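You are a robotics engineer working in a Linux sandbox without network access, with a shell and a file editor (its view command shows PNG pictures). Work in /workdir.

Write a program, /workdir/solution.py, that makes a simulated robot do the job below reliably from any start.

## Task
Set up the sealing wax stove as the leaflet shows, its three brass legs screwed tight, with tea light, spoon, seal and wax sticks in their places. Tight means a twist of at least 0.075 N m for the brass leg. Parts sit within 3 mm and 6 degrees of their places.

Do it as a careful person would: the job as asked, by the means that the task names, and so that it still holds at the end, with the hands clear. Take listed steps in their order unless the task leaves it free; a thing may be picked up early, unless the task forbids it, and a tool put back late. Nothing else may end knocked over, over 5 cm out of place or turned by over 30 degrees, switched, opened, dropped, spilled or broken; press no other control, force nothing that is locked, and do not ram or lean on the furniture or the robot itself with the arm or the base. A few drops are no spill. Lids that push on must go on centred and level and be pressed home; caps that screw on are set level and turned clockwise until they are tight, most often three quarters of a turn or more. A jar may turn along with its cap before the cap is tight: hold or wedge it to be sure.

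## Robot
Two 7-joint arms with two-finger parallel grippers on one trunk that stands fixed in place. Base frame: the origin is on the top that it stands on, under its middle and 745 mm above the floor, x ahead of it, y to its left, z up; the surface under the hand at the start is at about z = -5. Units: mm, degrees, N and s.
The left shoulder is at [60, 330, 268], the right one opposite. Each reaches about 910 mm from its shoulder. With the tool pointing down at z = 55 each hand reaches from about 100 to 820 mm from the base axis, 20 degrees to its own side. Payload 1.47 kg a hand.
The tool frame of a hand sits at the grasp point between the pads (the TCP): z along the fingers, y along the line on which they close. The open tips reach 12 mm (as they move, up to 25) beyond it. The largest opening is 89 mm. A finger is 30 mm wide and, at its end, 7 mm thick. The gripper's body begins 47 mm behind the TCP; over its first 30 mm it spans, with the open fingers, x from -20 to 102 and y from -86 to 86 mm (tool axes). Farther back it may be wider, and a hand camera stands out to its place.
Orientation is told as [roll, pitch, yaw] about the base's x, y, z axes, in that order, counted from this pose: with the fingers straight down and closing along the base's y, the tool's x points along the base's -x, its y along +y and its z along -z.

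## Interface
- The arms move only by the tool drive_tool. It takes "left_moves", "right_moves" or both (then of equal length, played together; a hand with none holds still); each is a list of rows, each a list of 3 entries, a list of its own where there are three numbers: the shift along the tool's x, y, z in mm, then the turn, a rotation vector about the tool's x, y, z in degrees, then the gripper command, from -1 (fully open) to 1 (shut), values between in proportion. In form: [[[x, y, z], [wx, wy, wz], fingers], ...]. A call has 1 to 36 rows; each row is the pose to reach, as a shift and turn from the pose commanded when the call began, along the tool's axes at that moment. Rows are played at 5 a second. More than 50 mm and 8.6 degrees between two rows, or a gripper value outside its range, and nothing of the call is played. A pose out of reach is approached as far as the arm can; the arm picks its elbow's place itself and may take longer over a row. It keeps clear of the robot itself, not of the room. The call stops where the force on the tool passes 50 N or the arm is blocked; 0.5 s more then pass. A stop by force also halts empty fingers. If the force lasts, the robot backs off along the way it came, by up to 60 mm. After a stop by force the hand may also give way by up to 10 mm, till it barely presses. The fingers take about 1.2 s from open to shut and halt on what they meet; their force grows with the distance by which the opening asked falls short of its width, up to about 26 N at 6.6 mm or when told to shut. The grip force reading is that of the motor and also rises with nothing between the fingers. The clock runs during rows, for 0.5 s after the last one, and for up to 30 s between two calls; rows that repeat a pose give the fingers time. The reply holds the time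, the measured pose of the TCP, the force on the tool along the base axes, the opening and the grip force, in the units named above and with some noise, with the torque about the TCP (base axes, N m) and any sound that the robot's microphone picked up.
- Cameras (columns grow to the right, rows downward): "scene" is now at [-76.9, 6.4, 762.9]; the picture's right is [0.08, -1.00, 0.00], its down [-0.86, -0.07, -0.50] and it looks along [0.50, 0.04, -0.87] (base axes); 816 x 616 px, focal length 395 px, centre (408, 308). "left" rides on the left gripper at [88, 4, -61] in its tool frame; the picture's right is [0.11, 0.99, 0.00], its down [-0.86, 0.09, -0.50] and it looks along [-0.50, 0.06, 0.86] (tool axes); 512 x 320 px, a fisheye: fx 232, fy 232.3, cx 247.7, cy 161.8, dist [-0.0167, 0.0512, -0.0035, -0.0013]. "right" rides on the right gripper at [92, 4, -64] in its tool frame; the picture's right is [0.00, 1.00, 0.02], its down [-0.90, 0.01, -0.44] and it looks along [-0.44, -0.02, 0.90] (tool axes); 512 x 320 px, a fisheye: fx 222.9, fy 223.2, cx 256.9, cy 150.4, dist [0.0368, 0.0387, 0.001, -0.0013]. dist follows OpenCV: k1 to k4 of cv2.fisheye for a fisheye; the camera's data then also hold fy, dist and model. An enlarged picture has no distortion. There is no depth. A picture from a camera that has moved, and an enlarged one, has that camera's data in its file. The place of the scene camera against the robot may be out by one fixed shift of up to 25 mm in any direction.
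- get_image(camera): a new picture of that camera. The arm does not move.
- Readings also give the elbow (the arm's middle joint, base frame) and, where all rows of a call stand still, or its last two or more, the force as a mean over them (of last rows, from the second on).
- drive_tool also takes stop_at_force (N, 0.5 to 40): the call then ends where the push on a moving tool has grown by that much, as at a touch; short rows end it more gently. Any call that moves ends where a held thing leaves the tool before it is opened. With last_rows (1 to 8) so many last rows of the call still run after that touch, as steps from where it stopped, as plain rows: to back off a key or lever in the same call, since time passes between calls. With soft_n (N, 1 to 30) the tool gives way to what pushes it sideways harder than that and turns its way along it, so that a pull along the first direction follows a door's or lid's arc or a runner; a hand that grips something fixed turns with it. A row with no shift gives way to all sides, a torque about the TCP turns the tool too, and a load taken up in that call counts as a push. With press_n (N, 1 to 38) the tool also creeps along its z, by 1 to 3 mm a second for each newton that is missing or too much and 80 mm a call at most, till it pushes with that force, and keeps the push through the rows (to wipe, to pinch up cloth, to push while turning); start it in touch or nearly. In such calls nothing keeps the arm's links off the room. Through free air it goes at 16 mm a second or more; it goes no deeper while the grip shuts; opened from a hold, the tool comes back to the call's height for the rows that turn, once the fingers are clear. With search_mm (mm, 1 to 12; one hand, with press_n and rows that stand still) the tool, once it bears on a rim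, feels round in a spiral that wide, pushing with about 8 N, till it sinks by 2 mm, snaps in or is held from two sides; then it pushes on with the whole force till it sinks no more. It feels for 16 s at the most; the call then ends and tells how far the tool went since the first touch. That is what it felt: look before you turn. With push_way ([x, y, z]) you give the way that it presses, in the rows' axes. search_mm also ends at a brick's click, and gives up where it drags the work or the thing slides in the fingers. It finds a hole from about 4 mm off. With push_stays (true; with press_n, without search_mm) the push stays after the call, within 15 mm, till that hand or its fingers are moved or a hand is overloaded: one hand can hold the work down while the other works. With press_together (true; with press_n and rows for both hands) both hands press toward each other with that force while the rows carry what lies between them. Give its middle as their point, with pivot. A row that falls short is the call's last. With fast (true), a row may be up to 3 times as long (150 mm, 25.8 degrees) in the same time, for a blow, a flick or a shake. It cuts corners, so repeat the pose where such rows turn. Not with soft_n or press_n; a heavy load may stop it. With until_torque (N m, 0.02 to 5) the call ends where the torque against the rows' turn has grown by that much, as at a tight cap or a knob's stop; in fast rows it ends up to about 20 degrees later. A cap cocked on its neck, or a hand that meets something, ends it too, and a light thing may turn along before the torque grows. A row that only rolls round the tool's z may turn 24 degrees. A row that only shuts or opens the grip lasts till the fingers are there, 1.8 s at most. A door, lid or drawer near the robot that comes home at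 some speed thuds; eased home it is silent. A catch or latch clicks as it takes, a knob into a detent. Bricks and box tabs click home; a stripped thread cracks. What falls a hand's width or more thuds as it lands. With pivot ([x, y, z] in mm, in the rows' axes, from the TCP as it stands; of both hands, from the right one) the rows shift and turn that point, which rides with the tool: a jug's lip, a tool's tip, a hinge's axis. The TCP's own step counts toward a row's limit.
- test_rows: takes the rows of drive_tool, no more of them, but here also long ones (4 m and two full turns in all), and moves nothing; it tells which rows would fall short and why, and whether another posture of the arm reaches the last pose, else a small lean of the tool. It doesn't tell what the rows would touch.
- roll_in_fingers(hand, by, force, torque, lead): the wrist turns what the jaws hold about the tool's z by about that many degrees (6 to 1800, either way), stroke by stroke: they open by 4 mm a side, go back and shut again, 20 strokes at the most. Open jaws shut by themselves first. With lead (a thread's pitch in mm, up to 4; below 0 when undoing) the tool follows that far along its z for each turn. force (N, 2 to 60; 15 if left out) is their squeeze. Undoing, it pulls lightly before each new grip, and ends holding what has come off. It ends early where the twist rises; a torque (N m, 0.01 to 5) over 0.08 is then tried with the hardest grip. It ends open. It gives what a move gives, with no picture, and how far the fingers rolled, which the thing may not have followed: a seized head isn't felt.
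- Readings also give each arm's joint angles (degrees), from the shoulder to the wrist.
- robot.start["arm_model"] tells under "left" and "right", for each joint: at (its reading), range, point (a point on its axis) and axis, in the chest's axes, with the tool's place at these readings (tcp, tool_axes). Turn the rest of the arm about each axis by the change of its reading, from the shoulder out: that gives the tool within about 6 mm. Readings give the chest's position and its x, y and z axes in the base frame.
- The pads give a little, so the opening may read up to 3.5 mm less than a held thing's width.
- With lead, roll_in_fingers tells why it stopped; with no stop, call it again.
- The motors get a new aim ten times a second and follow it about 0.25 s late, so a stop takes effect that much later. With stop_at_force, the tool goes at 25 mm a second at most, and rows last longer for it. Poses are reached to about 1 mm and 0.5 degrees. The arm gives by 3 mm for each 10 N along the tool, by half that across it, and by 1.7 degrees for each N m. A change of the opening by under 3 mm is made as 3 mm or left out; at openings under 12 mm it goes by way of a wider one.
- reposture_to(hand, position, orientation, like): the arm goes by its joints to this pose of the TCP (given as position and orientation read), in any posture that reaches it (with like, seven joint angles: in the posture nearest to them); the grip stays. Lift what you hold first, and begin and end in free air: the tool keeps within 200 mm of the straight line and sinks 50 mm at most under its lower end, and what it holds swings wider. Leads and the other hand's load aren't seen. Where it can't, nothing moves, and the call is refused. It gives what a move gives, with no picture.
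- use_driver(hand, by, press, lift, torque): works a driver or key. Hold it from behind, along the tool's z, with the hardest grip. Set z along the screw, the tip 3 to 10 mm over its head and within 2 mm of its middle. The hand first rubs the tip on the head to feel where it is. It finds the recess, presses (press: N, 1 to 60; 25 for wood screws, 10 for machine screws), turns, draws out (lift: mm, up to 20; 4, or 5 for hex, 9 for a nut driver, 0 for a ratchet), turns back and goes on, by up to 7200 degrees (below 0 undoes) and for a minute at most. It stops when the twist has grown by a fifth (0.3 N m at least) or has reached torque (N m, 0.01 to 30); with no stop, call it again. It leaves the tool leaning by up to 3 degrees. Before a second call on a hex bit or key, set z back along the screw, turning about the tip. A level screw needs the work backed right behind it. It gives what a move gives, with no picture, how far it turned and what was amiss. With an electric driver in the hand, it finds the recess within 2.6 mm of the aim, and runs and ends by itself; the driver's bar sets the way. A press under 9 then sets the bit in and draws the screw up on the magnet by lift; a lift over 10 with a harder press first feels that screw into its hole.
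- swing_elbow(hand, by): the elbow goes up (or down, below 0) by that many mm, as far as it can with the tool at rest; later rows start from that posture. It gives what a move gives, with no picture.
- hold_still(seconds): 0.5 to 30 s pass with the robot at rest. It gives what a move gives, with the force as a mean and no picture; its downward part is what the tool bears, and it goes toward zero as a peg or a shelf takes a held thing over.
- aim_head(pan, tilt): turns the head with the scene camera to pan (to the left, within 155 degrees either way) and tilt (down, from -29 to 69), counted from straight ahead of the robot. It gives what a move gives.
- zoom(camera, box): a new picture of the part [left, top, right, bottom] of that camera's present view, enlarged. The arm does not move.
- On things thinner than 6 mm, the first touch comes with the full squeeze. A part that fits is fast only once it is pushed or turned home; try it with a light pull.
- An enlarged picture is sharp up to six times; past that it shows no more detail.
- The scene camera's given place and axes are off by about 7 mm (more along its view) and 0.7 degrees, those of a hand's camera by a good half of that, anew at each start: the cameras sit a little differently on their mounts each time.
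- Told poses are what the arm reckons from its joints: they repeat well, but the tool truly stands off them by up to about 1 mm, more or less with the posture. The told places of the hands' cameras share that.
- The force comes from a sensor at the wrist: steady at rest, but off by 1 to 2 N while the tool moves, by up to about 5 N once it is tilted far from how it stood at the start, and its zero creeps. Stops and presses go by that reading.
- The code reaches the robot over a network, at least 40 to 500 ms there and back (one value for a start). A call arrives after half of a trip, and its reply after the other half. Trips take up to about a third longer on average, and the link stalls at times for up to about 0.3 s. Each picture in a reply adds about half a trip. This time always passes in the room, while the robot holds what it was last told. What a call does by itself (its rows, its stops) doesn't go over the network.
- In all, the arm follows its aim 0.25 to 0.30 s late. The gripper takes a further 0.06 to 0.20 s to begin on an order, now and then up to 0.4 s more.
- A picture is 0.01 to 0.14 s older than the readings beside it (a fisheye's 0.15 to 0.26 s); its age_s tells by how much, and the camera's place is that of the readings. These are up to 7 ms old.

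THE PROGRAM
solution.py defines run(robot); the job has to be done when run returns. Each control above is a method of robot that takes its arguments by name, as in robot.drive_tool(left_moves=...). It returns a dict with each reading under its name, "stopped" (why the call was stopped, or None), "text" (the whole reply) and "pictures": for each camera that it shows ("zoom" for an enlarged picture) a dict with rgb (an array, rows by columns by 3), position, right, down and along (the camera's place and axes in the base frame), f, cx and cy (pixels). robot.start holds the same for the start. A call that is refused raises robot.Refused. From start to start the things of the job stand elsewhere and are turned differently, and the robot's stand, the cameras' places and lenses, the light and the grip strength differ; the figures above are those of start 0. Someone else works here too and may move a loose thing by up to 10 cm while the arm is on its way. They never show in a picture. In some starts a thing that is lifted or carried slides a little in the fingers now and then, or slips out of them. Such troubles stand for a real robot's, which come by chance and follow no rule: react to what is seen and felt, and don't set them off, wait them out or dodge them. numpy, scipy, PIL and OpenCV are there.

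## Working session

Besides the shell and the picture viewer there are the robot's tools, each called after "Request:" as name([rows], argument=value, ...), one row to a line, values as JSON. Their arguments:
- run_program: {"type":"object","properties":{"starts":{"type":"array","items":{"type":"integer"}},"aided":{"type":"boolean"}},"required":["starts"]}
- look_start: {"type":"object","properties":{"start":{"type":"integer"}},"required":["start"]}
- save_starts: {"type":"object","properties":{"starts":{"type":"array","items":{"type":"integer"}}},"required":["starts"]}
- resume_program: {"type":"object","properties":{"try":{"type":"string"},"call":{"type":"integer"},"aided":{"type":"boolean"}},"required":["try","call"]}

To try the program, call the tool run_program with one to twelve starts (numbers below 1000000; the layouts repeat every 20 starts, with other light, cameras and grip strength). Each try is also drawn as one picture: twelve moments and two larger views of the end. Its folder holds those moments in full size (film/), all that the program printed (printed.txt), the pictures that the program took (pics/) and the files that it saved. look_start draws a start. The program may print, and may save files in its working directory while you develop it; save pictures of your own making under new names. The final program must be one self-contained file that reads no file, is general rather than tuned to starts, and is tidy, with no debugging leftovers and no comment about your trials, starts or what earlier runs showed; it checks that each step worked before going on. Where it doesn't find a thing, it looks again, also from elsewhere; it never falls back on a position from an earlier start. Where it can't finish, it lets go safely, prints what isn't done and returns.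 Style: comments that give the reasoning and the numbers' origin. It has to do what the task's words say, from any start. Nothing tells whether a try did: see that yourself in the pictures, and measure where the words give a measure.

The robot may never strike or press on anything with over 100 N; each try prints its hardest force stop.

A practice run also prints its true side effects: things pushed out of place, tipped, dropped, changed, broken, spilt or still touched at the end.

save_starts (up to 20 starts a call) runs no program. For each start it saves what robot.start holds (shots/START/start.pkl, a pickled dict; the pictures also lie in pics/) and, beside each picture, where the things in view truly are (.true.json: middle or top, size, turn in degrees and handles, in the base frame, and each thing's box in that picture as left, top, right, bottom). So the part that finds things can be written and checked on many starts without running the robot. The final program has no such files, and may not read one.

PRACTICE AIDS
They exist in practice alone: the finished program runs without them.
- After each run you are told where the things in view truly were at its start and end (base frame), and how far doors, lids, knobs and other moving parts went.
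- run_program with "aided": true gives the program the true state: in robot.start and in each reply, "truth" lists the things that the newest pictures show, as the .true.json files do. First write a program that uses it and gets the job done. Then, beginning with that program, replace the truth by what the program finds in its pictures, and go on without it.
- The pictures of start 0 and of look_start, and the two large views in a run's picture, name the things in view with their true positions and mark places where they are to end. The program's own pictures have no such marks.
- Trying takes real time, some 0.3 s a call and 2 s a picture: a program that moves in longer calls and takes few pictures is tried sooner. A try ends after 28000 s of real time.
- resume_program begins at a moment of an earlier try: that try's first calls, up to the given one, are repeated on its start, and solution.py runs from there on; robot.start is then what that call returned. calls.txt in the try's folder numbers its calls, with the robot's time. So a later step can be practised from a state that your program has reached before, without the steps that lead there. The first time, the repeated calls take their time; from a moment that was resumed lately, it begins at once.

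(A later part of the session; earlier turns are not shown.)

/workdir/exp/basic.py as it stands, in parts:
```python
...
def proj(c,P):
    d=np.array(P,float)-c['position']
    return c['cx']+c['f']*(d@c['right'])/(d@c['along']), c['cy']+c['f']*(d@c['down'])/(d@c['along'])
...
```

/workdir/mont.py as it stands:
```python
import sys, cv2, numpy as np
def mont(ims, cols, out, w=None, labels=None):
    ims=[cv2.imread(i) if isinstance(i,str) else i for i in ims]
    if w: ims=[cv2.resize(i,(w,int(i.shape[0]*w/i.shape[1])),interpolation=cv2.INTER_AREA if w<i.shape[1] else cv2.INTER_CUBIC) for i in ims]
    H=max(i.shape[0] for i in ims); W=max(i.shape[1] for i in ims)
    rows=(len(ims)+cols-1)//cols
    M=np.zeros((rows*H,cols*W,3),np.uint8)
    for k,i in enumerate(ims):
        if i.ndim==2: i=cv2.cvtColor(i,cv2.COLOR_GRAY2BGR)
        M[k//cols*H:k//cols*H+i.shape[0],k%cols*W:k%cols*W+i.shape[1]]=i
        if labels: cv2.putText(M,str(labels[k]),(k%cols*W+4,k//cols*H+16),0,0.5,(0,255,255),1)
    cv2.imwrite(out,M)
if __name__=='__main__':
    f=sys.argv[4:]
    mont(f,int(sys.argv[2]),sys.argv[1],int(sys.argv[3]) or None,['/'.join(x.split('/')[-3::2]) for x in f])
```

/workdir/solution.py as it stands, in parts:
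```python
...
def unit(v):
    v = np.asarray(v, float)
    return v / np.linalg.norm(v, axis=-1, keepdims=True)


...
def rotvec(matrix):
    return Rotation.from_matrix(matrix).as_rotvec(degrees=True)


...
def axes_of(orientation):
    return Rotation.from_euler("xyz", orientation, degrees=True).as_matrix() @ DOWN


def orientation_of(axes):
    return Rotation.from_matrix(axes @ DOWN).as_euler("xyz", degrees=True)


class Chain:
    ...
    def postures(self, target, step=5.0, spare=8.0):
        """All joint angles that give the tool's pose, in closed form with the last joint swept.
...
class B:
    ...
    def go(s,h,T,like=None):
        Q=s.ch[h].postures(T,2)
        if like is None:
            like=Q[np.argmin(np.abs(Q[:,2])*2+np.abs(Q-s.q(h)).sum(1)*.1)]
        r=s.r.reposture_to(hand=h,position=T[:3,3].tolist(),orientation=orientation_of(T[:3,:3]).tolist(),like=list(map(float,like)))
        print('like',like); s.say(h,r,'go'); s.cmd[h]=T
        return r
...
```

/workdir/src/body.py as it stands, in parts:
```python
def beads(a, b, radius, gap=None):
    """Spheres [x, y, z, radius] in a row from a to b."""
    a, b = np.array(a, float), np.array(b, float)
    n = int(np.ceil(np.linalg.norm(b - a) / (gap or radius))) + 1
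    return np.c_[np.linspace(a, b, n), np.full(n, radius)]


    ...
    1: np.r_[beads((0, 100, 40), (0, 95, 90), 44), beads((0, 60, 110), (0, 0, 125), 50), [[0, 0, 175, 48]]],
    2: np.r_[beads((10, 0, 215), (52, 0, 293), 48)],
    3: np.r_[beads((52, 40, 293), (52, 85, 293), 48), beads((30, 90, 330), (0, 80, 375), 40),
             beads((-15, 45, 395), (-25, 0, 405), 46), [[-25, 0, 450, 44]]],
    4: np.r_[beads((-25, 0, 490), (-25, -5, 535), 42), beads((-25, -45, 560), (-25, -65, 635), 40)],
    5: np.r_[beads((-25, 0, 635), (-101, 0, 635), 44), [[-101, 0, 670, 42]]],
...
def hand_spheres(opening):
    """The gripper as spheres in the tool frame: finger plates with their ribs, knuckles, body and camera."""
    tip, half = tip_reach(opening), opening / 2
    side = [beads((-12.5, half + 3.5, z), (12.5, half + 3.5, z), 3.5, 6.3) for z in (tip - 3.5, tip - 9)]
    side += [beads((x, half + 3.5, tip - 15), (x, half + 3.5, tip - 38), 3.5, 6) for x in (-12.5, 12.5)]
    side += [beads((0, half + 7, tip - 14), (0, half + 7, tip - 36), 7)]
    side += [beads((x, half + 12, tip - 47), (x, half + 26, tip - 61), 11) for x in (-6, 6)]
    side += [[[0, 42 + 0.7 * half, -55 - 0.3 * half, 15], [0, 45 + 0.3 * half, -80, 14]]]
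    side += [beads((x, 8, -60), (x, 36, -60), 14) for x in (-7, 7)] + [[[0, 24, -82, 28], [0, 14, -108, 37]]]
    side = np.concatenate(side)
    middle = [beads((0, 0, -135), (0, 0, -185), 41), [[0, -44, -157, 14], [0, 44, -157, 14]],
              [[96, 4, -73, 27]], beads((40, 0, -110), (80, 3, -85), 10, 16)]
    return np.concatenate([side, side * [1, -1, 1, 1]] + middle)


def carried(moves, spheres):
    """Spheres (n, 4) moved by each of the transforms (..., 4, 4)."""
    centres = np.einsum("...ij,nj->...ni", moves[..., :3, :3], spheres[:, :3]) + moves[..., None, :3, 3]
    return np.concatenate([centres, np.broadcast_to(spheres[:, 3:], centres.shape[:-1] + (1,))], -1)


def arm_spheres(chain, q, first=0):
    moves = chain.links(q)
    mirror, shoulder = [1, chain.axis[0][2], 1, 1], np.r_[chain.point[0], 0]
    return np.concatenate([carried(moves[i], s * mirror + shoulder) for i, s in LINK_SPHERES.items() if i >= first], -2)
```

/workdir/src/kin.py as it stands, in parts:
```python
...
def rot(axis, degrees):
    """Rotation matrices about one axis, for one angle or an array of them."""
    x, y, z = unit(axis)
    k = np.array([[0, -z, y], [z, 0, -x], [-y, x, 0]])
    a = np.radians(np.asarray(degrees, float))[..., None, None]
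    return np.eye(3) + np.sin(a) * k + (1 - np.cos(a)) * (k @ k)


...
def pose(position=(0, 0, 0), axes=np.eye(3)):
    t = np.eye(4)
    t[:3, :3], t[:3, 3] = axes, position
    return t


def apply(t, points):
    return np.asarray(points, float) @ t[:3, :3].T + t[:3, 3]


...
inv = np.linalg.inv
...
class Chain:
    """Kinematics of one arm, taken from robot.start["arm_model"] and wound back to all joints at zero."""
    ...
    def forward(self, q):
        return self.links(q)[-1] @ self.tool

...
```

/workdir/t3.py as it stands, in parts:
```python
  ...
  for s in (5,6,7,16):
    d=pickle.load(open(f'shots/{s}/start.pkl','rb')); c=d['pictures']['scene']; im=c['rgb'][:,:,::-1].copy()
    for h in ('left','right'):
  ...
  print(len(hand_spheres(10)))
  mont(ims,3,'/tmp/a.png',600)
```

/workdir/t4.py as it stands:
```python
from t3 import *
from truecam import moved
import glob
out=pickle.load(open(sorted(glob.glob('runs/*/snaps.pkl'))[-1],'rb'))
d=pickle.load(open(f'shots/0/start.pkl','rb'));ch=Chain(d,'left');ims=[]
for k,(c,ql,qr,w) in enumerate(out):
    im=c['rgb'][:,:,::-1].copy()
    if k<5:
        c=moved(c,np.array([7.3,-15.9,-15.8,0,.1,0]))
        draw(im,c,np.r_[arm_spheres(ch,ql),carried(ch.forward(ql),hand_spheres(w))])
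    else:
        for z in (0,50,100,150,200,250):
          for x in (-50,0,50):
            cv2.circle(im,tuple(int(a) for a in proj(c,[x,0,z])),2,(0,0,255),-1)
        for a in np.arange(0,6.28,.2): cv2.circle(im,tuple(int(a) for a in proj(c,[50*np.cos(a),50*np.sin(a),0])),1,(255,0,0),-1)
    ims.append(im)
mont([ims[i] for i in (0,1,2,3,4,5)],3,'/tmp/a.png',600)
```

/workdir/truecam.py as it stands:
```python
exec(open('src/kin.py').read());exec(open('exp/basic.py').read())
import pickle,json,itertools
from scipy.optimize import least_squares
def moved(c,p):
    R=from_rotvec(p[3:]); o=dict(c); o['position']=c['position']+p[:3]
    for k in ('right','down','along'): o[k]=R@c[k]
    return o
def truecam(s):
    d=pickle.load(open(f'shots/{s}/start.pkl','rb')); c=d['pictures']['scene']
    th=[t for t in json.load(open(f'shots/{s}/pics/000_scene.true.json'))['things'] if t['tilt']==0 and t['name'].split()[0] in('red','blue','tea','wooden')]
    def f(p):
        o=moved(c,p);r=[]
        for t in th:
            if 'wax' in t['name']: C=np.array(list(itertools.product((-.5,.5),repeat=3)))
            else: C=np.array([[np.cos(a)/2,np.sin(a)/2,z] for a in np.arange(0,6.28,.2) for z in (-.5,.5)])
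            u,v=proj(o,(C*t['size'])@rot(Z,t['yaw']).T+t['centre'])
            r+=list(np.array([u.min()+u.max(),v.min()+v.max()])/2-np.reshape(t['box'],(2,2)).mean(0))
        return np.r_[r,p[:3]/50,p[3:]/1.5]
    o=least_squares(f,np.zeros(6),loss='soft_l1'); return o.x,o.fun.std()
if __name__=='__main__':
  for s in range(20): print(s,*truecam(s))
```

View /tmp/a.png

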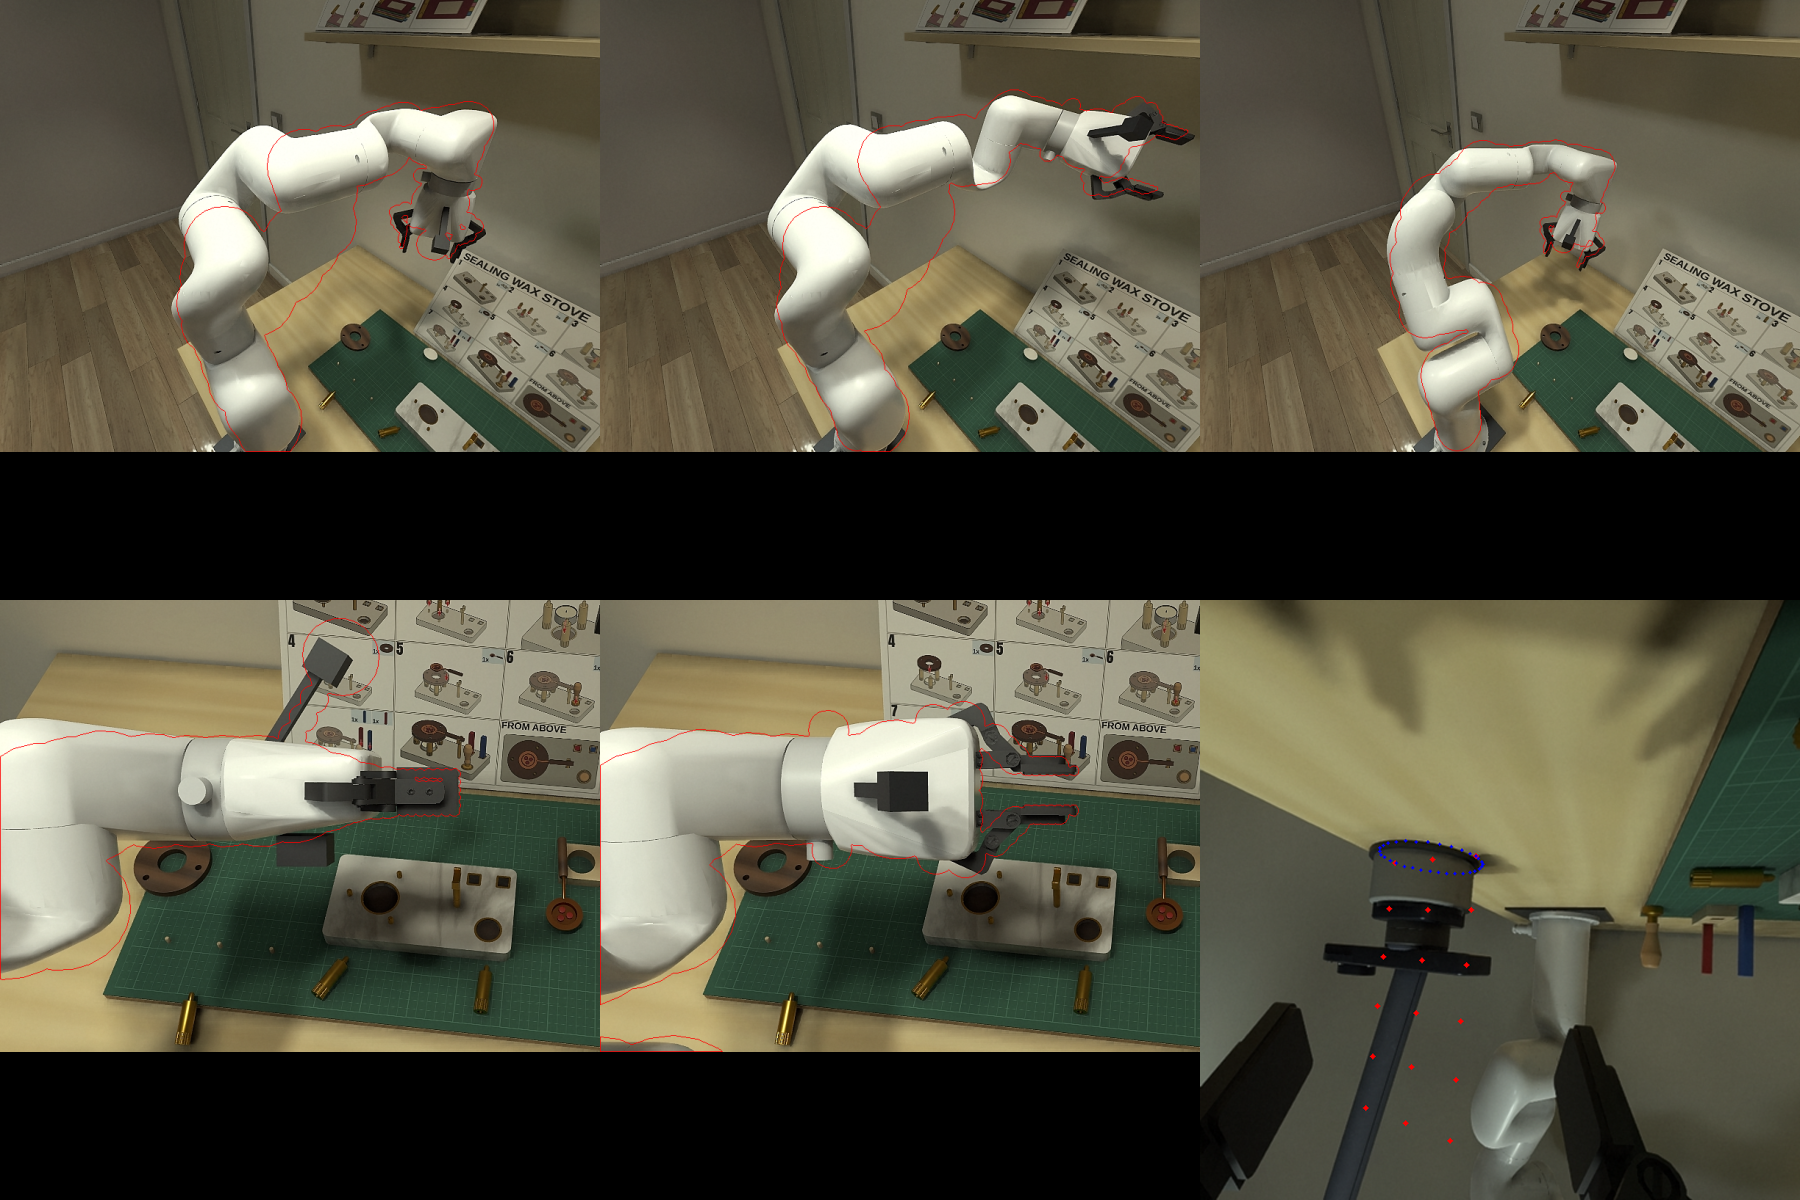

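```bash
cd /workdir; python3 - <<'E'
import re
s=open('/workdir/src/body.py').read()
a=s.index("    2: np.r_"); b=s.index("    4: np.r_")
s=s[:a]+"""    2: np.r_[beads((10, -15, 215), (35, -85, 250), 46), beads((52, -85, 293), (52, -45, 293), 48)],
    3: np.r_[beads((52, 0, 293), (-25, 0, 370), 48), beads((-25, 0, 410), (-25, 0, 450), 44)],
"""+s[b:]
s=s.replace("+ [[[0, 24, -82, 28], [0, 14, -108, 37]]]","+ [[[0, 26, -80, 29], [0, 18, -108, 36]]]").replace("[[96, 4, -73, 27]]","[[96, 3, -75, 25]]").replace("beads((40, 0, -110), (80, 3, -85), 10, 16)","beads((40, 0, -108), (80, 3, -85), 10, 16)")
open('/workdir/src/body.py','w').write(s)
s=open('/workdir/truecam.py').read().replace("if t['tilt']==0 and","if 'box' in t and t['tilt']==0 and")
open('/workdir/truecam.py','w').write(s)
E
cat > t5.py <<'E'
from truecam import *
from mont import mont
ims=[]
for s in range(20):
    d=pickle.load(open(f'shots/{s}/start.pkl','rb')); c=moved(d['pictures']['scene'],truecam(s)[0])
    T={t['name']:t for t in json.load(open(f'shots/{s}/pics/000_scene.true.json'))['things']}
    b=T['green project board']; F=pose([*b['centre'][:2],b['foot_top_z'][0]],rot(Z,b['yaw']))
    x,y=np.meshgrid(np.arange(-100,750,3),np.arange(520,-450,-3))
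    u,v=proj(c,apply(F,np.stack([x,y,0*x],-1)))
    im=cv2.remap(c['rgb'][:,:,::-1],u.astype('f4'),v.astype('f4'),1)
    for X_ in (550,600,650): im[::4,(X_+100)//3]=(0,0,255)
    for Y_ in (170,350,400): im[(520-Y_)//3,::4]=(0,0,255)
    ims.append(im); print(s,apply(inv(F),T['leaflet']['centre']),apply(inv(F),T['marble stove base']['centre']),end=';')
mont(ims,7,'/tmp/a.png',250,list(range(20)))
E
python3 t5.py; sed -i "s/(0,1,2,3,4,5)\],3,'\/tmp\/a.png',600/(0,2)],2,'\/tmp\/b.png',500/" t4.py; python3 t4.py
```

```text
0 [ -0.2 269.5 133. ] [  0.1 -20.1  55. ];1 [  0.6 274.4 133. ] [ -0.1 -18.   51. ];2 [ -0.3 270.  133. ] [  0.7 -19.   52. ];3 [-26.1 268.2 133. ] [  0.  -19.1  52. ];4 [ -1.3 270.1 132. ] [ -0.3 -19.   50. ];5 [ -6.4 262.2 132. ] [ -0.3 -18.   50. ];6 [  2.2 269.2 132. ] [ -0.1 -20.1  53. ];7 [  8.7 277.9 133. ] [  0.3 -19.   52. ];8 [ 13.2 276.3 132. ] [  0.3 -19.   51. ];9 [ -7.1 274.7 133. ] [ -0.7 -19.   54. ];10 [  7.6 270.4 132. ] [ -0.7 -19.   52. ];11 [  1.2 269.4 133. ] [  0.  -19.1  53. ];12 [  0.3 271.  133. ] [ -0.7 -19.   53. ];13 [ -2. 269. 133.] [  1. -20.  55.];14 [ -1.3 270.1 133. ] [ -0.3 -20.   53. ];15 [ 14. 277. 133.] [ -1. -20.  52.];16 [ -0.2 269.5 132. ] [ -0.9 -20.2  53. ];17 [ 39.6 275.8 132. ] [  0.3 -19.   51. ];18 [ 18.1 271.2 132. ] [  0.3 -19.1  52. ];19 [-73.5 269.6 132. ] [  0.7 -19.   50. ];
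```

View /tmp/a.png

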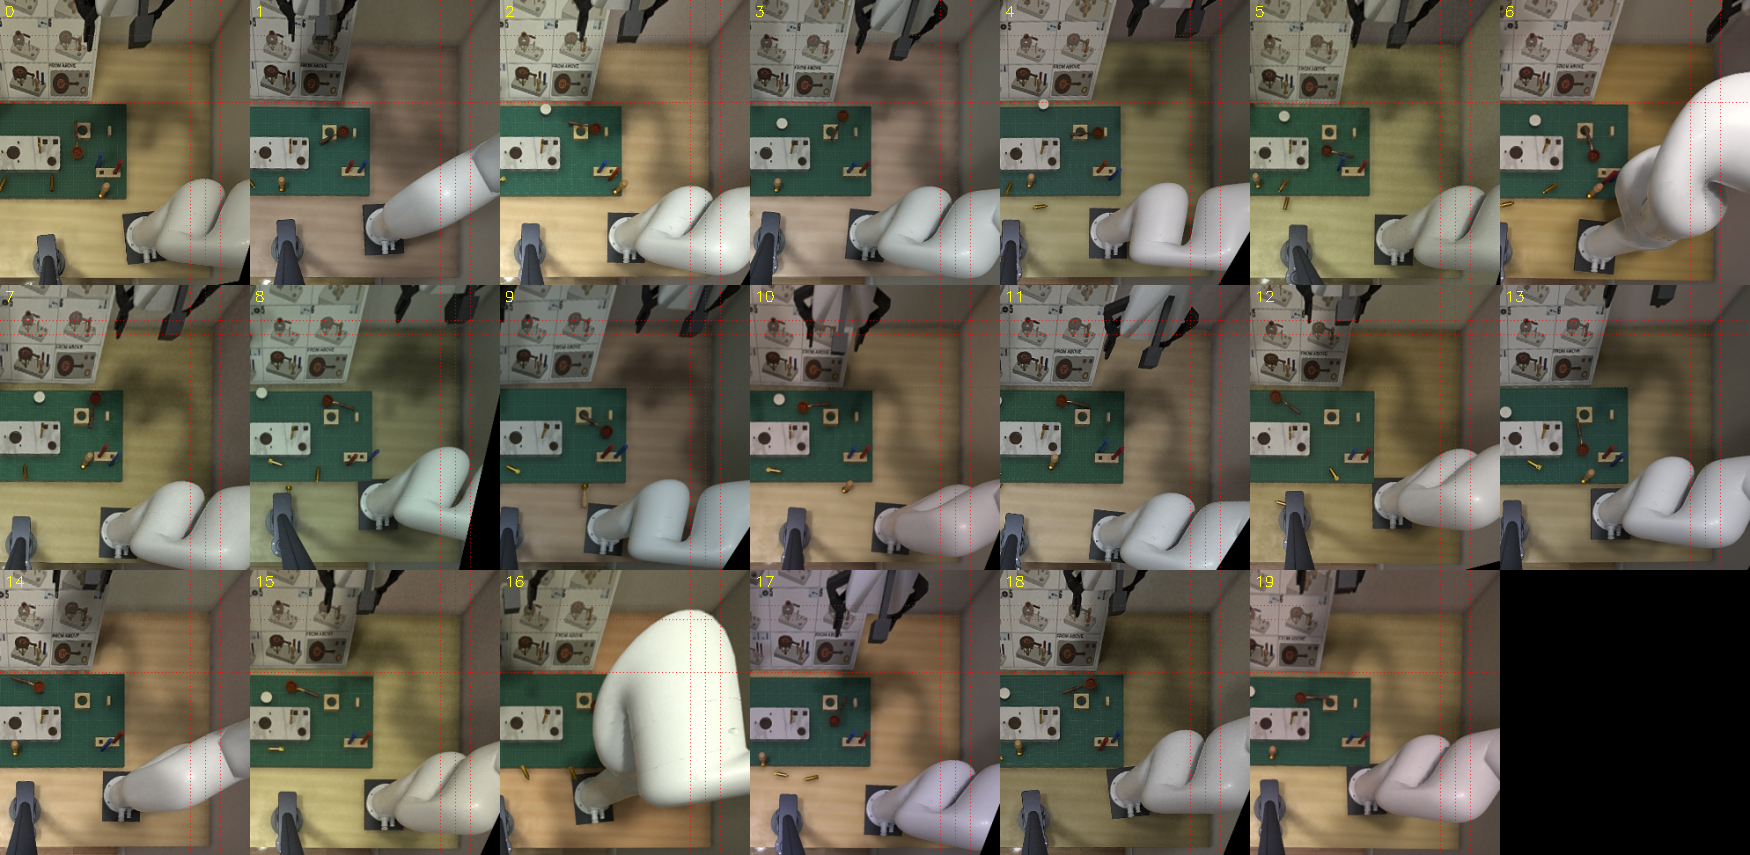

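View /tmp/b.png

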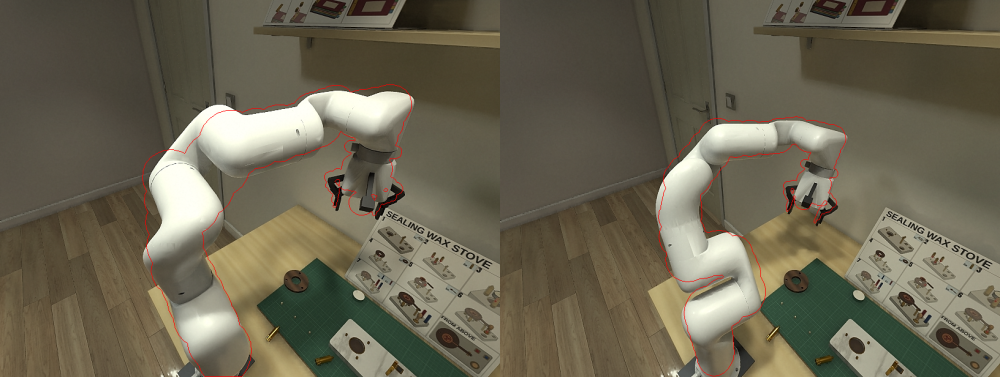

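```bash
cd /workdir; python3 - <<'E'
s=open('/workdir/src/body.py').read()
a=s.index("    2: np.r_"); b=s.index("    4: np.r_")
s=s[:a]+"""    2: beads((10, 0, 215), (52, 0, 293), 50),
    3: np.r_[beads((52, -40, 293), (52, -90, 293), 50), beads((30, -95, 320), (-25, -92, 385), 44),
             beads((-25, -45, 385), (-25, 0, 385), 48), [[-25, 0, 440, 44]]],
"""+s[b:]
open('/workdir/src/body.py','w').write(s)
E
python3 t4.py; sed -i "s/c=d\['pictures'\]\['scene'\]; im=/c=moved(d['pictures']['scene'],truecam(s)[0]); im=/; s/^  ims=\[\]/  from truecam import moved,truecam\n  ims=[]/; s/mont(ims,3,'\/tmp\/a.png',600)/mont(ims[:4]+[cv2.imread('\/tmp\/b.png')[:,:500],cv2.imread('\/tmp\/b.png')[:,500:]],3,'\/tmp\/a.png',450)/" t3.py; python3 t3.py
python3 - <<'E'
import os; os.chdir('/workdir')
import sys; sys.path.insert(0,'.')
from t3 import *
d=pickle.load(open('shots/0/start.pkl','rb'))
F=pose([382,29,0],rot(Z,-96)); S=arm_spheres(Chain(d,'right'),[52.9, -32.2, -20.5, 122.8, -11.1, 87.8, -144.3]); print('at contact',(apply(inv(F),S[:,:3])[:,0]+S[:,3]).max())
for s in range(20):
    d=pickle.load(open(f'shots/{s}/start.pkl','rb'))
    b={t['name']:t for t in json.load(open(f'shots/{s}/pics/000_scene.true.json'))['things']}['green project board']; F=pose(b['centre'],rot(Z,b['yaw']))
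    ch=Chain(d,'right');q=d['right_joint angles']
    S=np.r_[arm_spheres(ch,q),carried(ch.forward(q),hand_spheres(88))]; print(s,int((apply(inv(F),S[:,:3])[:,0]+S[:,3]).max()),end='; ')
E
```

```text
92
at contact 614.8558289071162
0 605; 1 452; 2 517; 3 524; 4 570; 5 563; 6 449; 7 551; 8 615; 9 563; 10 501; 11 511; 12 517; 13 517; 14 434; 15 500; 16 590; 17 543; 18 548; 19 469; 
```

View /tmp/a.png

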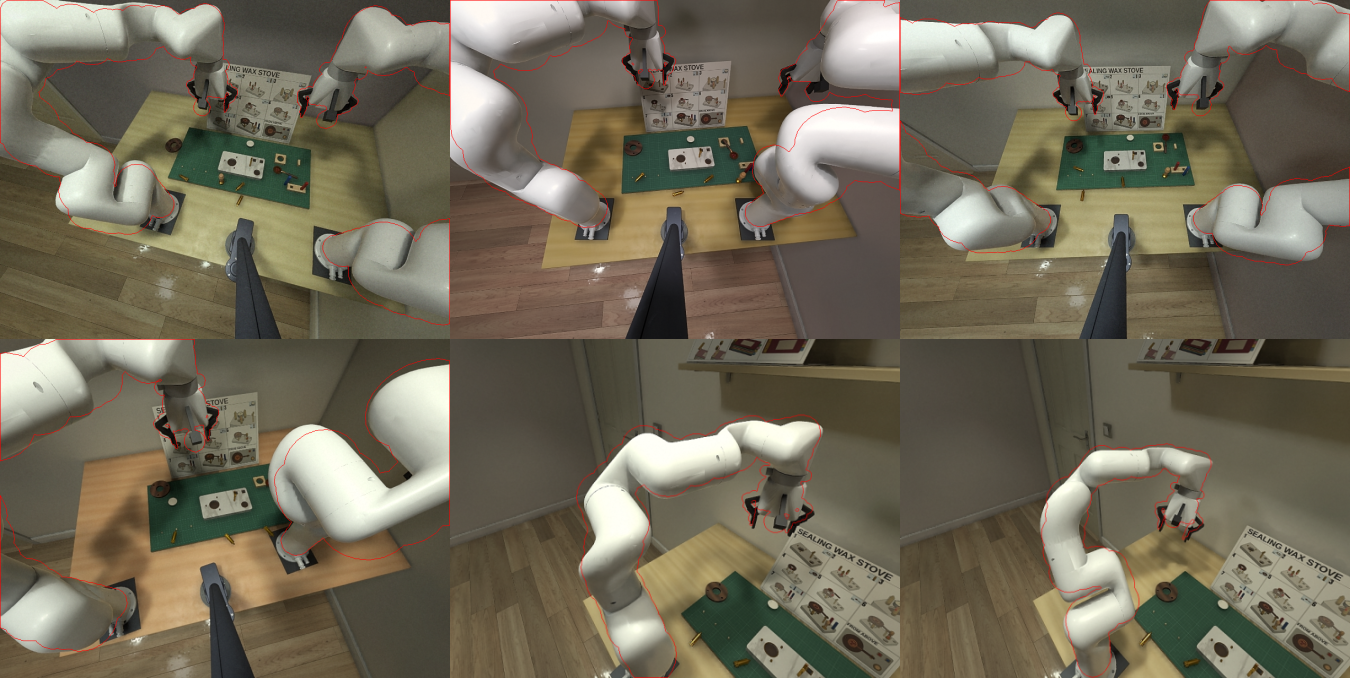

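```bash
cd /workdir
cat > src/room.py <<'E'


class Solid:
    """A box, or with round_=True a cylinder along z, that lies between two corners in some frame."""

    def __init__(self, frame, low, high, round_=False):
        low, high = np.array(low, float), np.array(high, float)
        self.frame, self.half, self.round = frame @ pose((low + high) / 2), (high - low) / 2, round_
        self.extent = np.abs(self.frame[:3, :3]) @ self.half

    def distance(self, points):
        local = (points - self.frame[:3, 3]) @ self.frame[:3, :3]
        if self.round:
            out = np.stack([np.hypot(local[..., 0], local[..., 1]), np.abs(local[..., 2])], -1) - self.half[1:]
        else:
            out = np.abs(local) - self.half
        return np.linalg.norm(np.maximum(out, 0), axis=-1) + np.minimum(out.max(-1), 0)

    def corners(self, grow=0.0):
        outline = rot(Z, np.arange(0, 360, 20)) @ X if self.round else rot(Z, [0, 90, 180, 270]) @ [1, 1, 0]
        return apply(self.frame, np.r_[outline - Z, outline + Z] * (self.half + grow))


def drum(frame, radius, bottom, top, at=(0, 0)):
    return Solid(frame, (at[0] - radius, at[1] - radius, bottom), (at[0] + radius, at[1] + radius, top), True)


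FAR = 40.0  # more room than this counts as free


def gaps(spheres, solids):
    """For each sphere (..., 4), its distance to the nearest solid."""
    flat = spheres.reshape(-1, 4)
    least = np.full(len(flat), FAR)
    low, high = (flat[:, :3] - flat[:, 3:] - FAR).T.copy(), (flat[:, :3] + flat[:, 3:] + FAR).T.copy()
    for solid in solids:
        a, b = solid.frame[:3, 3] - solid.extent, solid.frame[:3, 3] + solid.extent
        near = np.flatnonzero(((low < b[:, None]) & (high > a[:, None])).all(0))
        if len(near):
            least[near] = np.minimum(least[near], solid.distance(flat[near, :3]) - flat[near, 3])
    return least.reshape(spheres.shape[:-1])


def sphere_gap(a, b):
    """The least distance between two sets of spheres, (..., n, 4) and (..., m, 4)."""
    p, q = a[..., :3], b[..., :3]
    square = (p * p).sum(-1)[..., None] + (q * q).sum(-1)[..., None, :] - 2 * p @ np.swapaxes(q, -1, -2)
    return (np.sqrt(np.abs(square)) - a[..., 3:] - b[..., None, :, 3]).min((-1, -2))


# The robot's fixed parts, as the hand cameras show them: the camera mast's foot, neck, cross block and leaning
# pole, the head, and the arms' foot plates and flanges.
MAST = [
    drum(pose(), 56, -15, 58), drum(pose(), 36, 58, 90), Solid(pose(), (-128, -30, 88), (78, 30, 112)),
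    drum(pose((-12, 0, 110), rot(Y, -14)), 22, 0, 680), Solid(pose(), (-220, -70, 700), (-50, 70, 840)),
]
FEET = [solid for y in (-330, 330) for solid in (
    Solid(pose((60, y, 0)), (-75, -75, -15), (75, 75, 2)), drum(pose(), 64, 0, 14, (60, y)))]


def walls(board):
    """The corner of the room in which the bench stands, round the middle of the project board's top.

    The board is fixed on the bench: the side wall is 615 mm to its right, the back wall 370 mm behind it, with a
    shelf high up. The leaflet leans back by 30 degrees from 166 mm behind; it may stand further to either side.
    """
    return [
        Solid(board, (612, -2000, -100), (900, 600, 2000)), Solid(board, (-2000, 365, -100), (900, 600, 2000)),
        Solid(board, (-700, 120, 620), (900, 600, 2000)),
        Solid(board @ pose((0, 166, -12), rot(X, -28)), (-300, 0, -100), (300, 200, 305)),
    ]
E
cat > src/arm.py <<'E'


class Trouble(Exception):
    """A step did not work out; the caller looks again and has another go."""


class Dropped(Trouble):
    """What the hand held has left it."""


WIDE = 88.7
# The gripper's command against the opening that it gives.
OPENINGS, COMMANDS = [0, 7.9, 12.8, 22.0, 44.8, 66.8, WIDE], [1, 0.8, 0.7, 0.5, 0, -0.5, -1]
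LINK_MARGIN = 14.0  # the links' spheres are good to about 10 mm, and the arm lands a few degrees off a posture asked
TRAVEL_MARGIN = 12.0
REST = np.array([0.0, -25, 0, 125, 0, 80, 0])  # hand high and straight ahead of its shoulder, beside the board


class Arm:
    """One arm: what it was last told, how much room it has, and moves that keep it clear of everything known."""

    def __init__(self, bench, hand):
        self.bench, self.hand = bench, hand
        self.chain = Chain(bench.robot.start, hand)
        self.aim = self.measured()
        self.command = -1.0
        self.held, self.grip = None, None  # the thing in the fingers and its pose in the tool frame
        self.rng = np.random.default_rng(0)

    def read(self, name):
        return np.array(self.bench.readings[f"{self.hand}_{name}"], float)

    def measured(self):
        return pose(self.read("position"), axes_of(self.read("orientation")))

    @property
    def q(self):
        return self.read("joint angles")

    @property
    def opening(self):
        return float(self.read("grip_width"))

    @property
    def other(self):
        return next(arm for arm in self.bench.arms if arm is not self)

    def shape(self):
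        """The hand and its load as spheres in the tool frame."""
        load = [carried(self.grip, self.held.spheres())] if self.held else []
        return np.concatenate([hand_spheres(self.opening)] + load)

    def spheres(self):
        return np.r_[arm_spheres(self.chain, self.q), carried(self.measured(), hand_spheres(self.opening))]

    def spheres_at_rest(self):
        return np.r_[arm_spheres(self.chain, REST), carried(self.chain.forward(REST), hand_spheres(WIDE))]

    def link_room(self, q, shape, solids, other):
        """The room to spare in postures q between links and surroundings, the two arms, and hand and own shoulder."""
        links = arm_spheres(self.chain, q)
        hand = carried(self.chain.forward(q), shape[(shape[:, 3] > 6)])
        fixed, upper = len(LINK_SPHERES[0]), len(LINK_SPHERES[0]) + len(LINK_SPHERES[1])
        front = np.concatenate([links[:, -len(LINK_SPHERES[4]) - len(LINK_SPHERES[5]):], hand], 1)
        return np.min([gaps(links[:, fixed:], solids).min(1), sphere_gap(front, links[:, :upper]),
                       sphere_gap(np.concatenate([links[:, fixed:], hand], 1), other) - 10], 0) - LINK_MARGIN

    def posture_for(self, poses, shape, solids):
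        """(cost, q): the best posture at the first pose from which the arm can run straight through the others."""
        first = now = self.chain.postures(poses[0], 4.0, 10.0)
        room, jump = np.full(len(first), FAR), np.zeros(len(first))
        other = self.other.spheres_at_rest()
        for i, target in enumerate(poses):
            if i:
                options = self.chain.postures(target, 2.0, 6.0)
                if not len(options):
                    return None
                apart = np.linalg.norm(now[:, None] - options, axis=-1)
                now, jump = options[apart.argmin(1)], np.maximum(jump, apart.min(1))
            if not len(now):
                return None
            room = np.minimum(room, self.link_room(now, shape, solids, other))
        # Elbow up, wrist untwisted and away from its straight (singular) state, and room to spare.
        cost = (np.abs(first[:, 2]) + 0.4 * np.abs(first[:, 4]) + 3 * np.maximum(0, 20 - np.abs(now[:, 5]))
                + 3 * np.maximum(0, 50 - now[:, 3]) + np.maximum(0, np.abs(first[:, 0] - 40) - 70)
                + 4 * np.maximum(0, 15 - room) + jump)
        cost[(room < 0) | (jump > 60)] = np.inf
        return (cost.min(), first[cost.argmin()]) if np.isfinite(cost.min()) else None

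    def path_to(self, goal, level=False):
        """Postures that lead to the goal by straight runs in joint space (two random trees, then short cuts).

        With level, what is upright in the hand now stays so within 20 degrees.
        """
        shape, solids, other = self.shape(), self.bench.solids(but=self.held), self.other.spheres()
        up = self.measured()[2, :3]
        ends = np.array([self.q, goal])

        def room(q):
            tool = self.chain.forward(q)
            return np.stack([self.link_room(q, shape, solids, other),
                             gaps(carried(tool, shape), solids).min(1) - TRAVEL_MARGIN,
                             100 * level * (tool[:, 2, :3] @ up - np.cos(np.radians(20)))], 1)

        # An end may itself be tight (the arm can start close to the wall): near it, no tighter will do.
        short = np.minimum(room(ends) - 0.5, 0)

        def free(a, b):
            q = np.linspace(a, b, int(np.abs((b - a) * [1, 1, 1, 1, 0.6, 0.6, 0.3]).max() / 1.5) + 2)
            nearness = np.clip(1.2 - np.linalg.norm((q[:, None] - ends)[..., :6], axis=-1) / 25, 0, 1)
            return bool((room(q) >= (nearness[..., None] * short).min(1)).all())

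        if free(*ends):
            return [goal]
        low = np.maximum(np.minimum(ends.min(0), REST) - 35, self.chain.low + 8)
        high = np.minimum(np.maximum(ends.max(0), REST) + 35, self.chain.high - 8)
        trees = [[[ends[0]]], [[ends[1]]]]
        for i in range(400):
            sample = self.rng.uniform(low, high)
            if i % 3 < 2:  # mostly postures with the hand high and pointing down
                sample[1:6] = REST[1:6] + self.rng.uniform(-20, 25) * np.array([1, 0, -1, 0, 0])
                sample[[3, 5]] += self.rng.uniform(-10, 15) * np.array([1, -1])
            met = []
            for tree in trees:
                branch = min(tree, key=lambda b: np.linalg.norm((b[-1] - sample)[:6]))
                if free(branch[-1], sample):
                    tree.append(branch + [sample])
                    met.append(tree[-1])
                elif free(branch[-1], 0.7 * branch[-1] + 0.3 * sample):
                    tree.append(branch + [0.7 * branch[-1] + 0.3 * sample])
            if len(met) == 2:
                way, path, at = met[0] + met[1][-2::-1], [], 0
                while at < len(way) - 1:
                    at = next(j for j in range(len(way) - 1, at, -1) if j == at + 1 or free(way[at], way[j]))
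                    path.append(way[at])
                return path
        raise Trouble(f"no clear way for the {self.hand} arm")

    def travel(self, goal, target=None, level=False):
        """Go through free air to a posture; target is the tool's exact pose there."""
        path = self.path_to(goal, level)
        while path:
            # reposture_to refuses runs that bow far from the straight line, so these are halved.
            track = self.chain.forward(np.linspace(self.q, path[0], 11))[:, :3, 3]
            bow = np.linalg.norm(track - np.linspace(track[0], track[-1], 11), axis=1).max()
            if bow > 120 or track[:, 2].min() < track[[0, -1], 2].min() - 30:
                path.insert(0, (self.q + path[0]) / 2)
                continue
            q = path.pop(0)
            self.aim = self.chain.forward(q) if path or target is None else target
            reply = self.call("reposture_to", hand=self.hand, position=self.aim[:3, 3].tolist(),
                              orientation=orientation_of(self.aim[:3, :3]).tolist(), like=q.tolist())
            if reply["stopped"]:
                raise Trouble(reply["stopped"])

    def rest(self):
        if np.abs(self.q - REST)[:6].max() > 8:
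            self.travel(np.r_[REST[:6], np.clip(self.q[6], -150, 150)])

    def call(self, name, **arguments):
        try:
            reply = self.bench.call(name, **arguments)
        except Trouble:
            self.aim = self.measured()
            raise
        if reply["stopped"]:
            self.aim = self.measured()
        return reply

    def drive(self, target=None, opening=None, step=15.0, turn=6.0, settle=1, **options):
        """Move straight to the target, by at most step mm and turn degrees a row, and stay for settle rows."""
        target = self.aim if target is None else target
        if opening is not None:
            self.command = float(np.interp(opening, OPENINGS, COMMANDS))
        change = inv(self.aim) @ target
        shift, spin = change[:3, 3], rotvec(change[:3, :3])
        n = int(np.clip(np.ceil(max(np.linalg.norm(shift) / step, np.linalg.norm(spin) / turn)), 1, 36 - settle))
        rows = [[(shift * k).tolist(), (spin * k).tolist(), self.command]
                for k in np.minimum(np.arange(1, n + settle + 1) / n, 1)]
        self.aim = target
        reply = self.call("drive_tool", **{f"{self.hand}_moves": rows}, **options)
        if "press_n" in options or "soft_n" in options:
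            self.aim = self.measured()
        return reply
E
cat > src/view.py <<'E'


class View:
    """An enlarged (pinhole) picture, with its camera's told pose and the correction found for that camera."""

    def __init__(self, picture, camera, mounts):
        self.rgb, self.camera, self.mounts = picture["rgb"], camera, mounts
        self.f, self.centre = picture["f"], np.array([picture["cx"], picture["cy"]]) - 0.5
        self.told = camera_pose(picture)

    @property
    def pose(self):
        return self.told @ self.mounts[self.camera]

    def project(self, points):
        t = self.pose
        local = (np.asarray(points, float) - t[:3, 3]) @ t[:3, :3]
        return self.centre + self.f * local[..., :2] / np.maximum(local[..., 2:], 1.0)

    def rays(self, pixels):
        flat = (np.asarray(pixels, float) - self.centre) / self.f
        return np.concatenate([flat, np.ones_like(flat[..., :1])], -1) @ self.pose[:3, :3].T

    def on_level(self, pixels, height):
        eye, rays = self.pose[:3, 3], self.rays(pixels)
        return eye + rays * (height - eye[2]) / np.minimum(rays[..., 2:], -1e-3)


def camera_pose(picture):
    axes = np.array([picture["right"], picture["down"], picture["along"]]).T
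    return pose(picture["position"], Rotation.from_matrix(axes).as_matrix())


def zoom_box(lens, eye, centre, radius):
    """The box in a camera's plain picture that holds a ball; lens is a plain picture's data, eye the camera's pose."""
    middle = apply(inv(eye), centre)
    across = unit(np.cross(middle, Y))
    local = middle + radius * rot(middle, np.arange(0, 360, 30)) @ across
    flat = local[:, :2] / np.maximum(local[:, 2:], 1.0)
    if lens.get("model") == "fisheye":
        tangent = np.linalg.norm(flat, axis=1, keepdims=True)
        angle = np.arctan(tangent)
        flat = flat / tangent * angle * np.polyval(np.r_[lens["dist"][::-1], 1], angle**2)
    pixels = flat * lens["f"] + [lens["cx"], lens["cy"]]
    size = np.array(lens["rgb"].shape[1::-1])
    low, high = np.clip(pixels.min(0), 0, size - 30), np.clip(pixels.max(0), 30, size)
    return [int(v) for v in np.r_[low, np.maximum(high, low + 30)]]
E
cat > exp/tb.py <<'E'
import pickle,time
np.set_printoptions(precision=1,suppress=True,linewidth=190)
LOG=open('log.txt','w')
def log(*a): print(*a,file=LOG,flush=True)
def P(x,y,z,r=0,p=0,w=0): return pose([x,y,z],axes_of([r,p,w]))
class TB:
    def __init__(s,robot):
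        s.robot=robot; s.readings=dict(robot.start); s.arms=[Arm(s,'left'),Arm(s,'right')]
        s.lens=robot.start['pictures']; s.truth=robot.start['truth']; s.T={t['name']:t for t in s.truth}
        b=s.T['green project board']; s.s=b['size'][0]/660
        s.board=pose([*b['centre'][:2],s.T['marble stove base']['foot_top_z'][0]],rot(Z,b['yaw']))
        s.eye={a.hand:inv(a.measured())@camera_pose(s.lens[a.hand]) for a in s.arms}
        s.pics=[]
    def solids(s,but=None):
        o=MAST+FEET+walls(s.board)+[Solid(s.board,(-2000,-2000,-200),(2000,2000,0))]
        for t in s.truth:
            if t['name'][:3] in('gre','lea') or 'foot_top_z' not in t: continue
            h=np.array(t['size'])/2 if t['tilt']<20 else np.full(3,max(t['size'])/2)
            o.append(Solid(pose([*t['centre'][:2],0],rot(Z,t['yaw'])),(-h[0],-h[1],-5),(h[0],h[1],t['foot_top_z'][1])))
        return o
    def call(s,name,**kw):
        try: r=getattr(s.robot,name)(**kw)
        except s.robot.Refused as e:
            log('REFUSED',name,kw,e); raise Trouble(str(e))
        s.readings.update(r)
        h=kw.get('hand') or ('left' if 'left_moves' in kw else 'right' if 'right_moves' in kw else None)
        if h and 'time_s' in r:
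            extra=[l for l in r['text'].split('\n') if not l.startswith(('left_','right_','chest','head pan','time_s')) and 'joints allow' not in l]
            log(name[:5],h[0],r['time_s'],r[h+'_position'],r[h+'_orientation'],'F',r[h+'_force'],r[h+'_torque'],'w',r[h+'_grip_width'],r[h+'_gripper_force'],'dq %.0f'%np.abs(np.array(r[h+'_joint angles'])-kw['like']).max() if 'like' in kw else '',extra or '')
        return r
    def look(s,cam,c,rad,tag=''):
        eye=camera_pose(s.lens['scene']) if cam=='scene' else s.arms[cam=='right'].measured()@s.eye[cam]
        r=s.call('zoom',camera=cam,box=zoom_box(s.lens[cam],eye,c,rad)); p=r['pictures']['zoom']
        s.pics.append(dict(tag=tag,cam=cam,pic=p,truth=r['truth'],readings={k:v for k,v in s.readings.items() if k.startswith(('left_','right_'))}))
        return r
    def save(s):
        pickle.dump(dict(start=s.robot.start,pics=s.pics),open('data.pkl','wb'))
    def goto(s,a,T):
        r=a.posture_for([T],a.shape(),s.solids())
        if r is None: raise Trouble('unreachable')
        a.travel(r[1],T)
E
cat > exp/e3.py <<'E'
def run(robot):
    b=TB(robot); L,R=b.arms; rng=np.random.default_rng(int(b.s*1e4))
    try:
        R.rest(); L.rest()
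        b.call('hold_still',seconds=.5)
        b.look('scene',apply(b.board,[0,-50,0]),330,'wide')
        for x in (-260,0,260):
            for y in (-170,60): b.look('scene',apply(b.board,[x,y,20]),130,'tile')
        base=apply(b.board,[0,-20,18])
        b.look('scene',base,95,'base')
        for a in b.arms:
            b.look(a.hand,apply(b.board,[-250 if a is L else 250,-100,0]),220,'restview')
        for a in b.arms:
            for yaw,z in ((0,100),(90,170),(180,100)) if a is L else ((0,100),(-90,170),(180,100)):
                try:
                    b.goto(a,P(base[0],base[1],base[2]+z,0,0,-yaw)); b.call('hold_still',seconds=.6); b.look(a.hand,base,115,'base')
                except Trouble as e: log('T',e)
            for t in b.truth:
                if t['name'][:3] in('gre','lea','mar') or (t['centre'][1]>0)!=(a is L): continue
                c=np.array(t['centre']); n=0
                for yaw in rng.uniform(0,360)+np.array([0,120,240,60,180,300]):
                    T=P(max(c[0],150),c[1],b.board[2,3]+115,0,0,yaw)@pose([-20,0,0])
                    if gaps(carried(T,a.shape()),b.solids()).min()<12: continue
                    try:
                        b.goto(a,T); b.call('hold_still',seconds=.5); b.look(a.hand,c,max(t['size'])/2+25,t['name']); n+=1
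                    except Trouble as e: log('T',e)
                    if n==2: break
                if n<2: log('few',t['name'],n)
            a.rest()
    finally: b.save()
E
cat src/{kin,body,room,arm,view}.py exp/tb.py exp/e3.py > solution.py
```

```text
(no output)
```

Request:
run_program(starts=[113,108], aided=true)

```text
start 113: the program ran to its end; ended at 148 s after 103 calls; force stops 0; side effects: none; picture: runs/006_start113/film.png
truly, at the start (base frame, mm): red wax stick middle [237.0, -300.0, 43.0], turned 79.0 degrees; blue wax stick middle [216.0, -331.0, 43.0], turned 179.0 degrees; tea light middle [385.0, 23.0, 11.0], turned 99.0 degrees; wooden stove ring middle [300.0, 278.0, 7.0], turned 72.0 degrees; melting spoon middle [301.0, -222.0, 16.0], turned 13.0 degrees; seal stamp middle [165.0, -239.0, 42.0], turned 36.0 degrees; brass leg middle [237.0, 297.0, -1.0], turned -149.0 degrees; brass leg middle [218.0, -69.0, 11.0], turned 150.0 degrees; brass leg middle [250.0, 74.0, 11.0], turned -125.0 degrees; leaflet middle [585.0, -54.0, 124.0], turned -90.0 degrees; marble stove base middle [296.0, -57.0, 46.0], turned -90.0 degrees; green project board middle [316.0, -56.0, 4.0], turned -90.0 degrees
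truly, at the end (base frame, mm): red wax stick middle [237.0, -300.0, 43.0], turned 79.0 degrees; blue wax stick middle [216.0, -331.0, 43.0], turned 179.0 degrees; tea light middle [385.0, 23.0, 11.0], turned 99.0 degrees; wooden stove ring middle [300.0, 278.0, 7.0], turned 72.0 degrees; melting spoon middle [301.0, -222.0, 16.0], turned 13.0 degrees; seal stamp middle [165.0, -239.0, 42.0], turned 36.0 degrees; brass leg middle [237.0, 297.0, -1.0], turned -149.0 degrees; brass leg middle [218.0, -69.0, 11.0], turned 150.0 degrees; brass leg middle [250.0, 74.0, 11.0], turned -125.0 degrees; leaflet middle [585.0, -54.0, 124.0], turned -90.0 degrees; marble stove base middle [296.0, -57.0, 46.0], turned -90.0 degrees; green project board middle [316.0, -56.0, 4.0], turned -90.0 degrees

start 108: the program ran to its end; ended at 150 s after 97 calls; force stops 0; side effects: none; picture: runs/006_start108/film.png
truly, at the start (base frame, mm): red wax stick middle [189.0, -228.0, 42.0], turned -3.0 degrees; blue wax stick middle [201.0, -293.0, 42.0], turned 91.0 degrees; tea light middle [426.0, 57.0, 11.0], turned -3.0 degrees; wooden stove ring middle [313.0, 339.0, 4.0], turned 92.0 degrees; melting spoon middle [387.0, -196.0, 11.0], turned -106.0 degrees; seal stamp middle [83.0, -27.0, 4.0], turned 90.0 degrees; brass leg middle [158.0, 240.0, 11.0], turned -179.0 degrees; brass leg middle [196.0, 13.0, 11.0], turned 160.0 degrees; brass leg middle [155.0, -124.0, 11.0], turned -98.0 degrees; leaflet middle [566.0, -18.0, 125.0], turned -90.0 degrees; marble stove base middle [271.0, 0.0, 44.0], turned -91.0 degrees; green project board middle [290.0, 0.0, 5.0], turned -91.0 degrees
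truly, at the end (base frame, mm): red wax stick middle [189.0, -228.0, 42.0], turned -3.0 degrees; blue wax stick middle [201.0, -293.0, 42.0], turned 91.0 degrees; tea light middle [426.0, 57.0, 11.0], turned -3.0 degrees; wooden stove ring middle [313.0, 339.0, 4.0], turned 92.0 degrees; melting spoon middle [387.0, -196.0, 11.0], turned -106.0 degrees; seal stamp middle [83.0, -27.0, 4.0], turned 90.0 degrees; brass leg middle [158.0, 240.0, 11.0], turned -179.0 degrees; brass leg middle [196.0, 13.0, 11.0], turned 160.0 degrees; brass leg middle [155.0, -124.0, 11.0], turned -98.0 degrees; leaflet middle [566.0, -18.0, 125.0], turned -90.0 degrees
```

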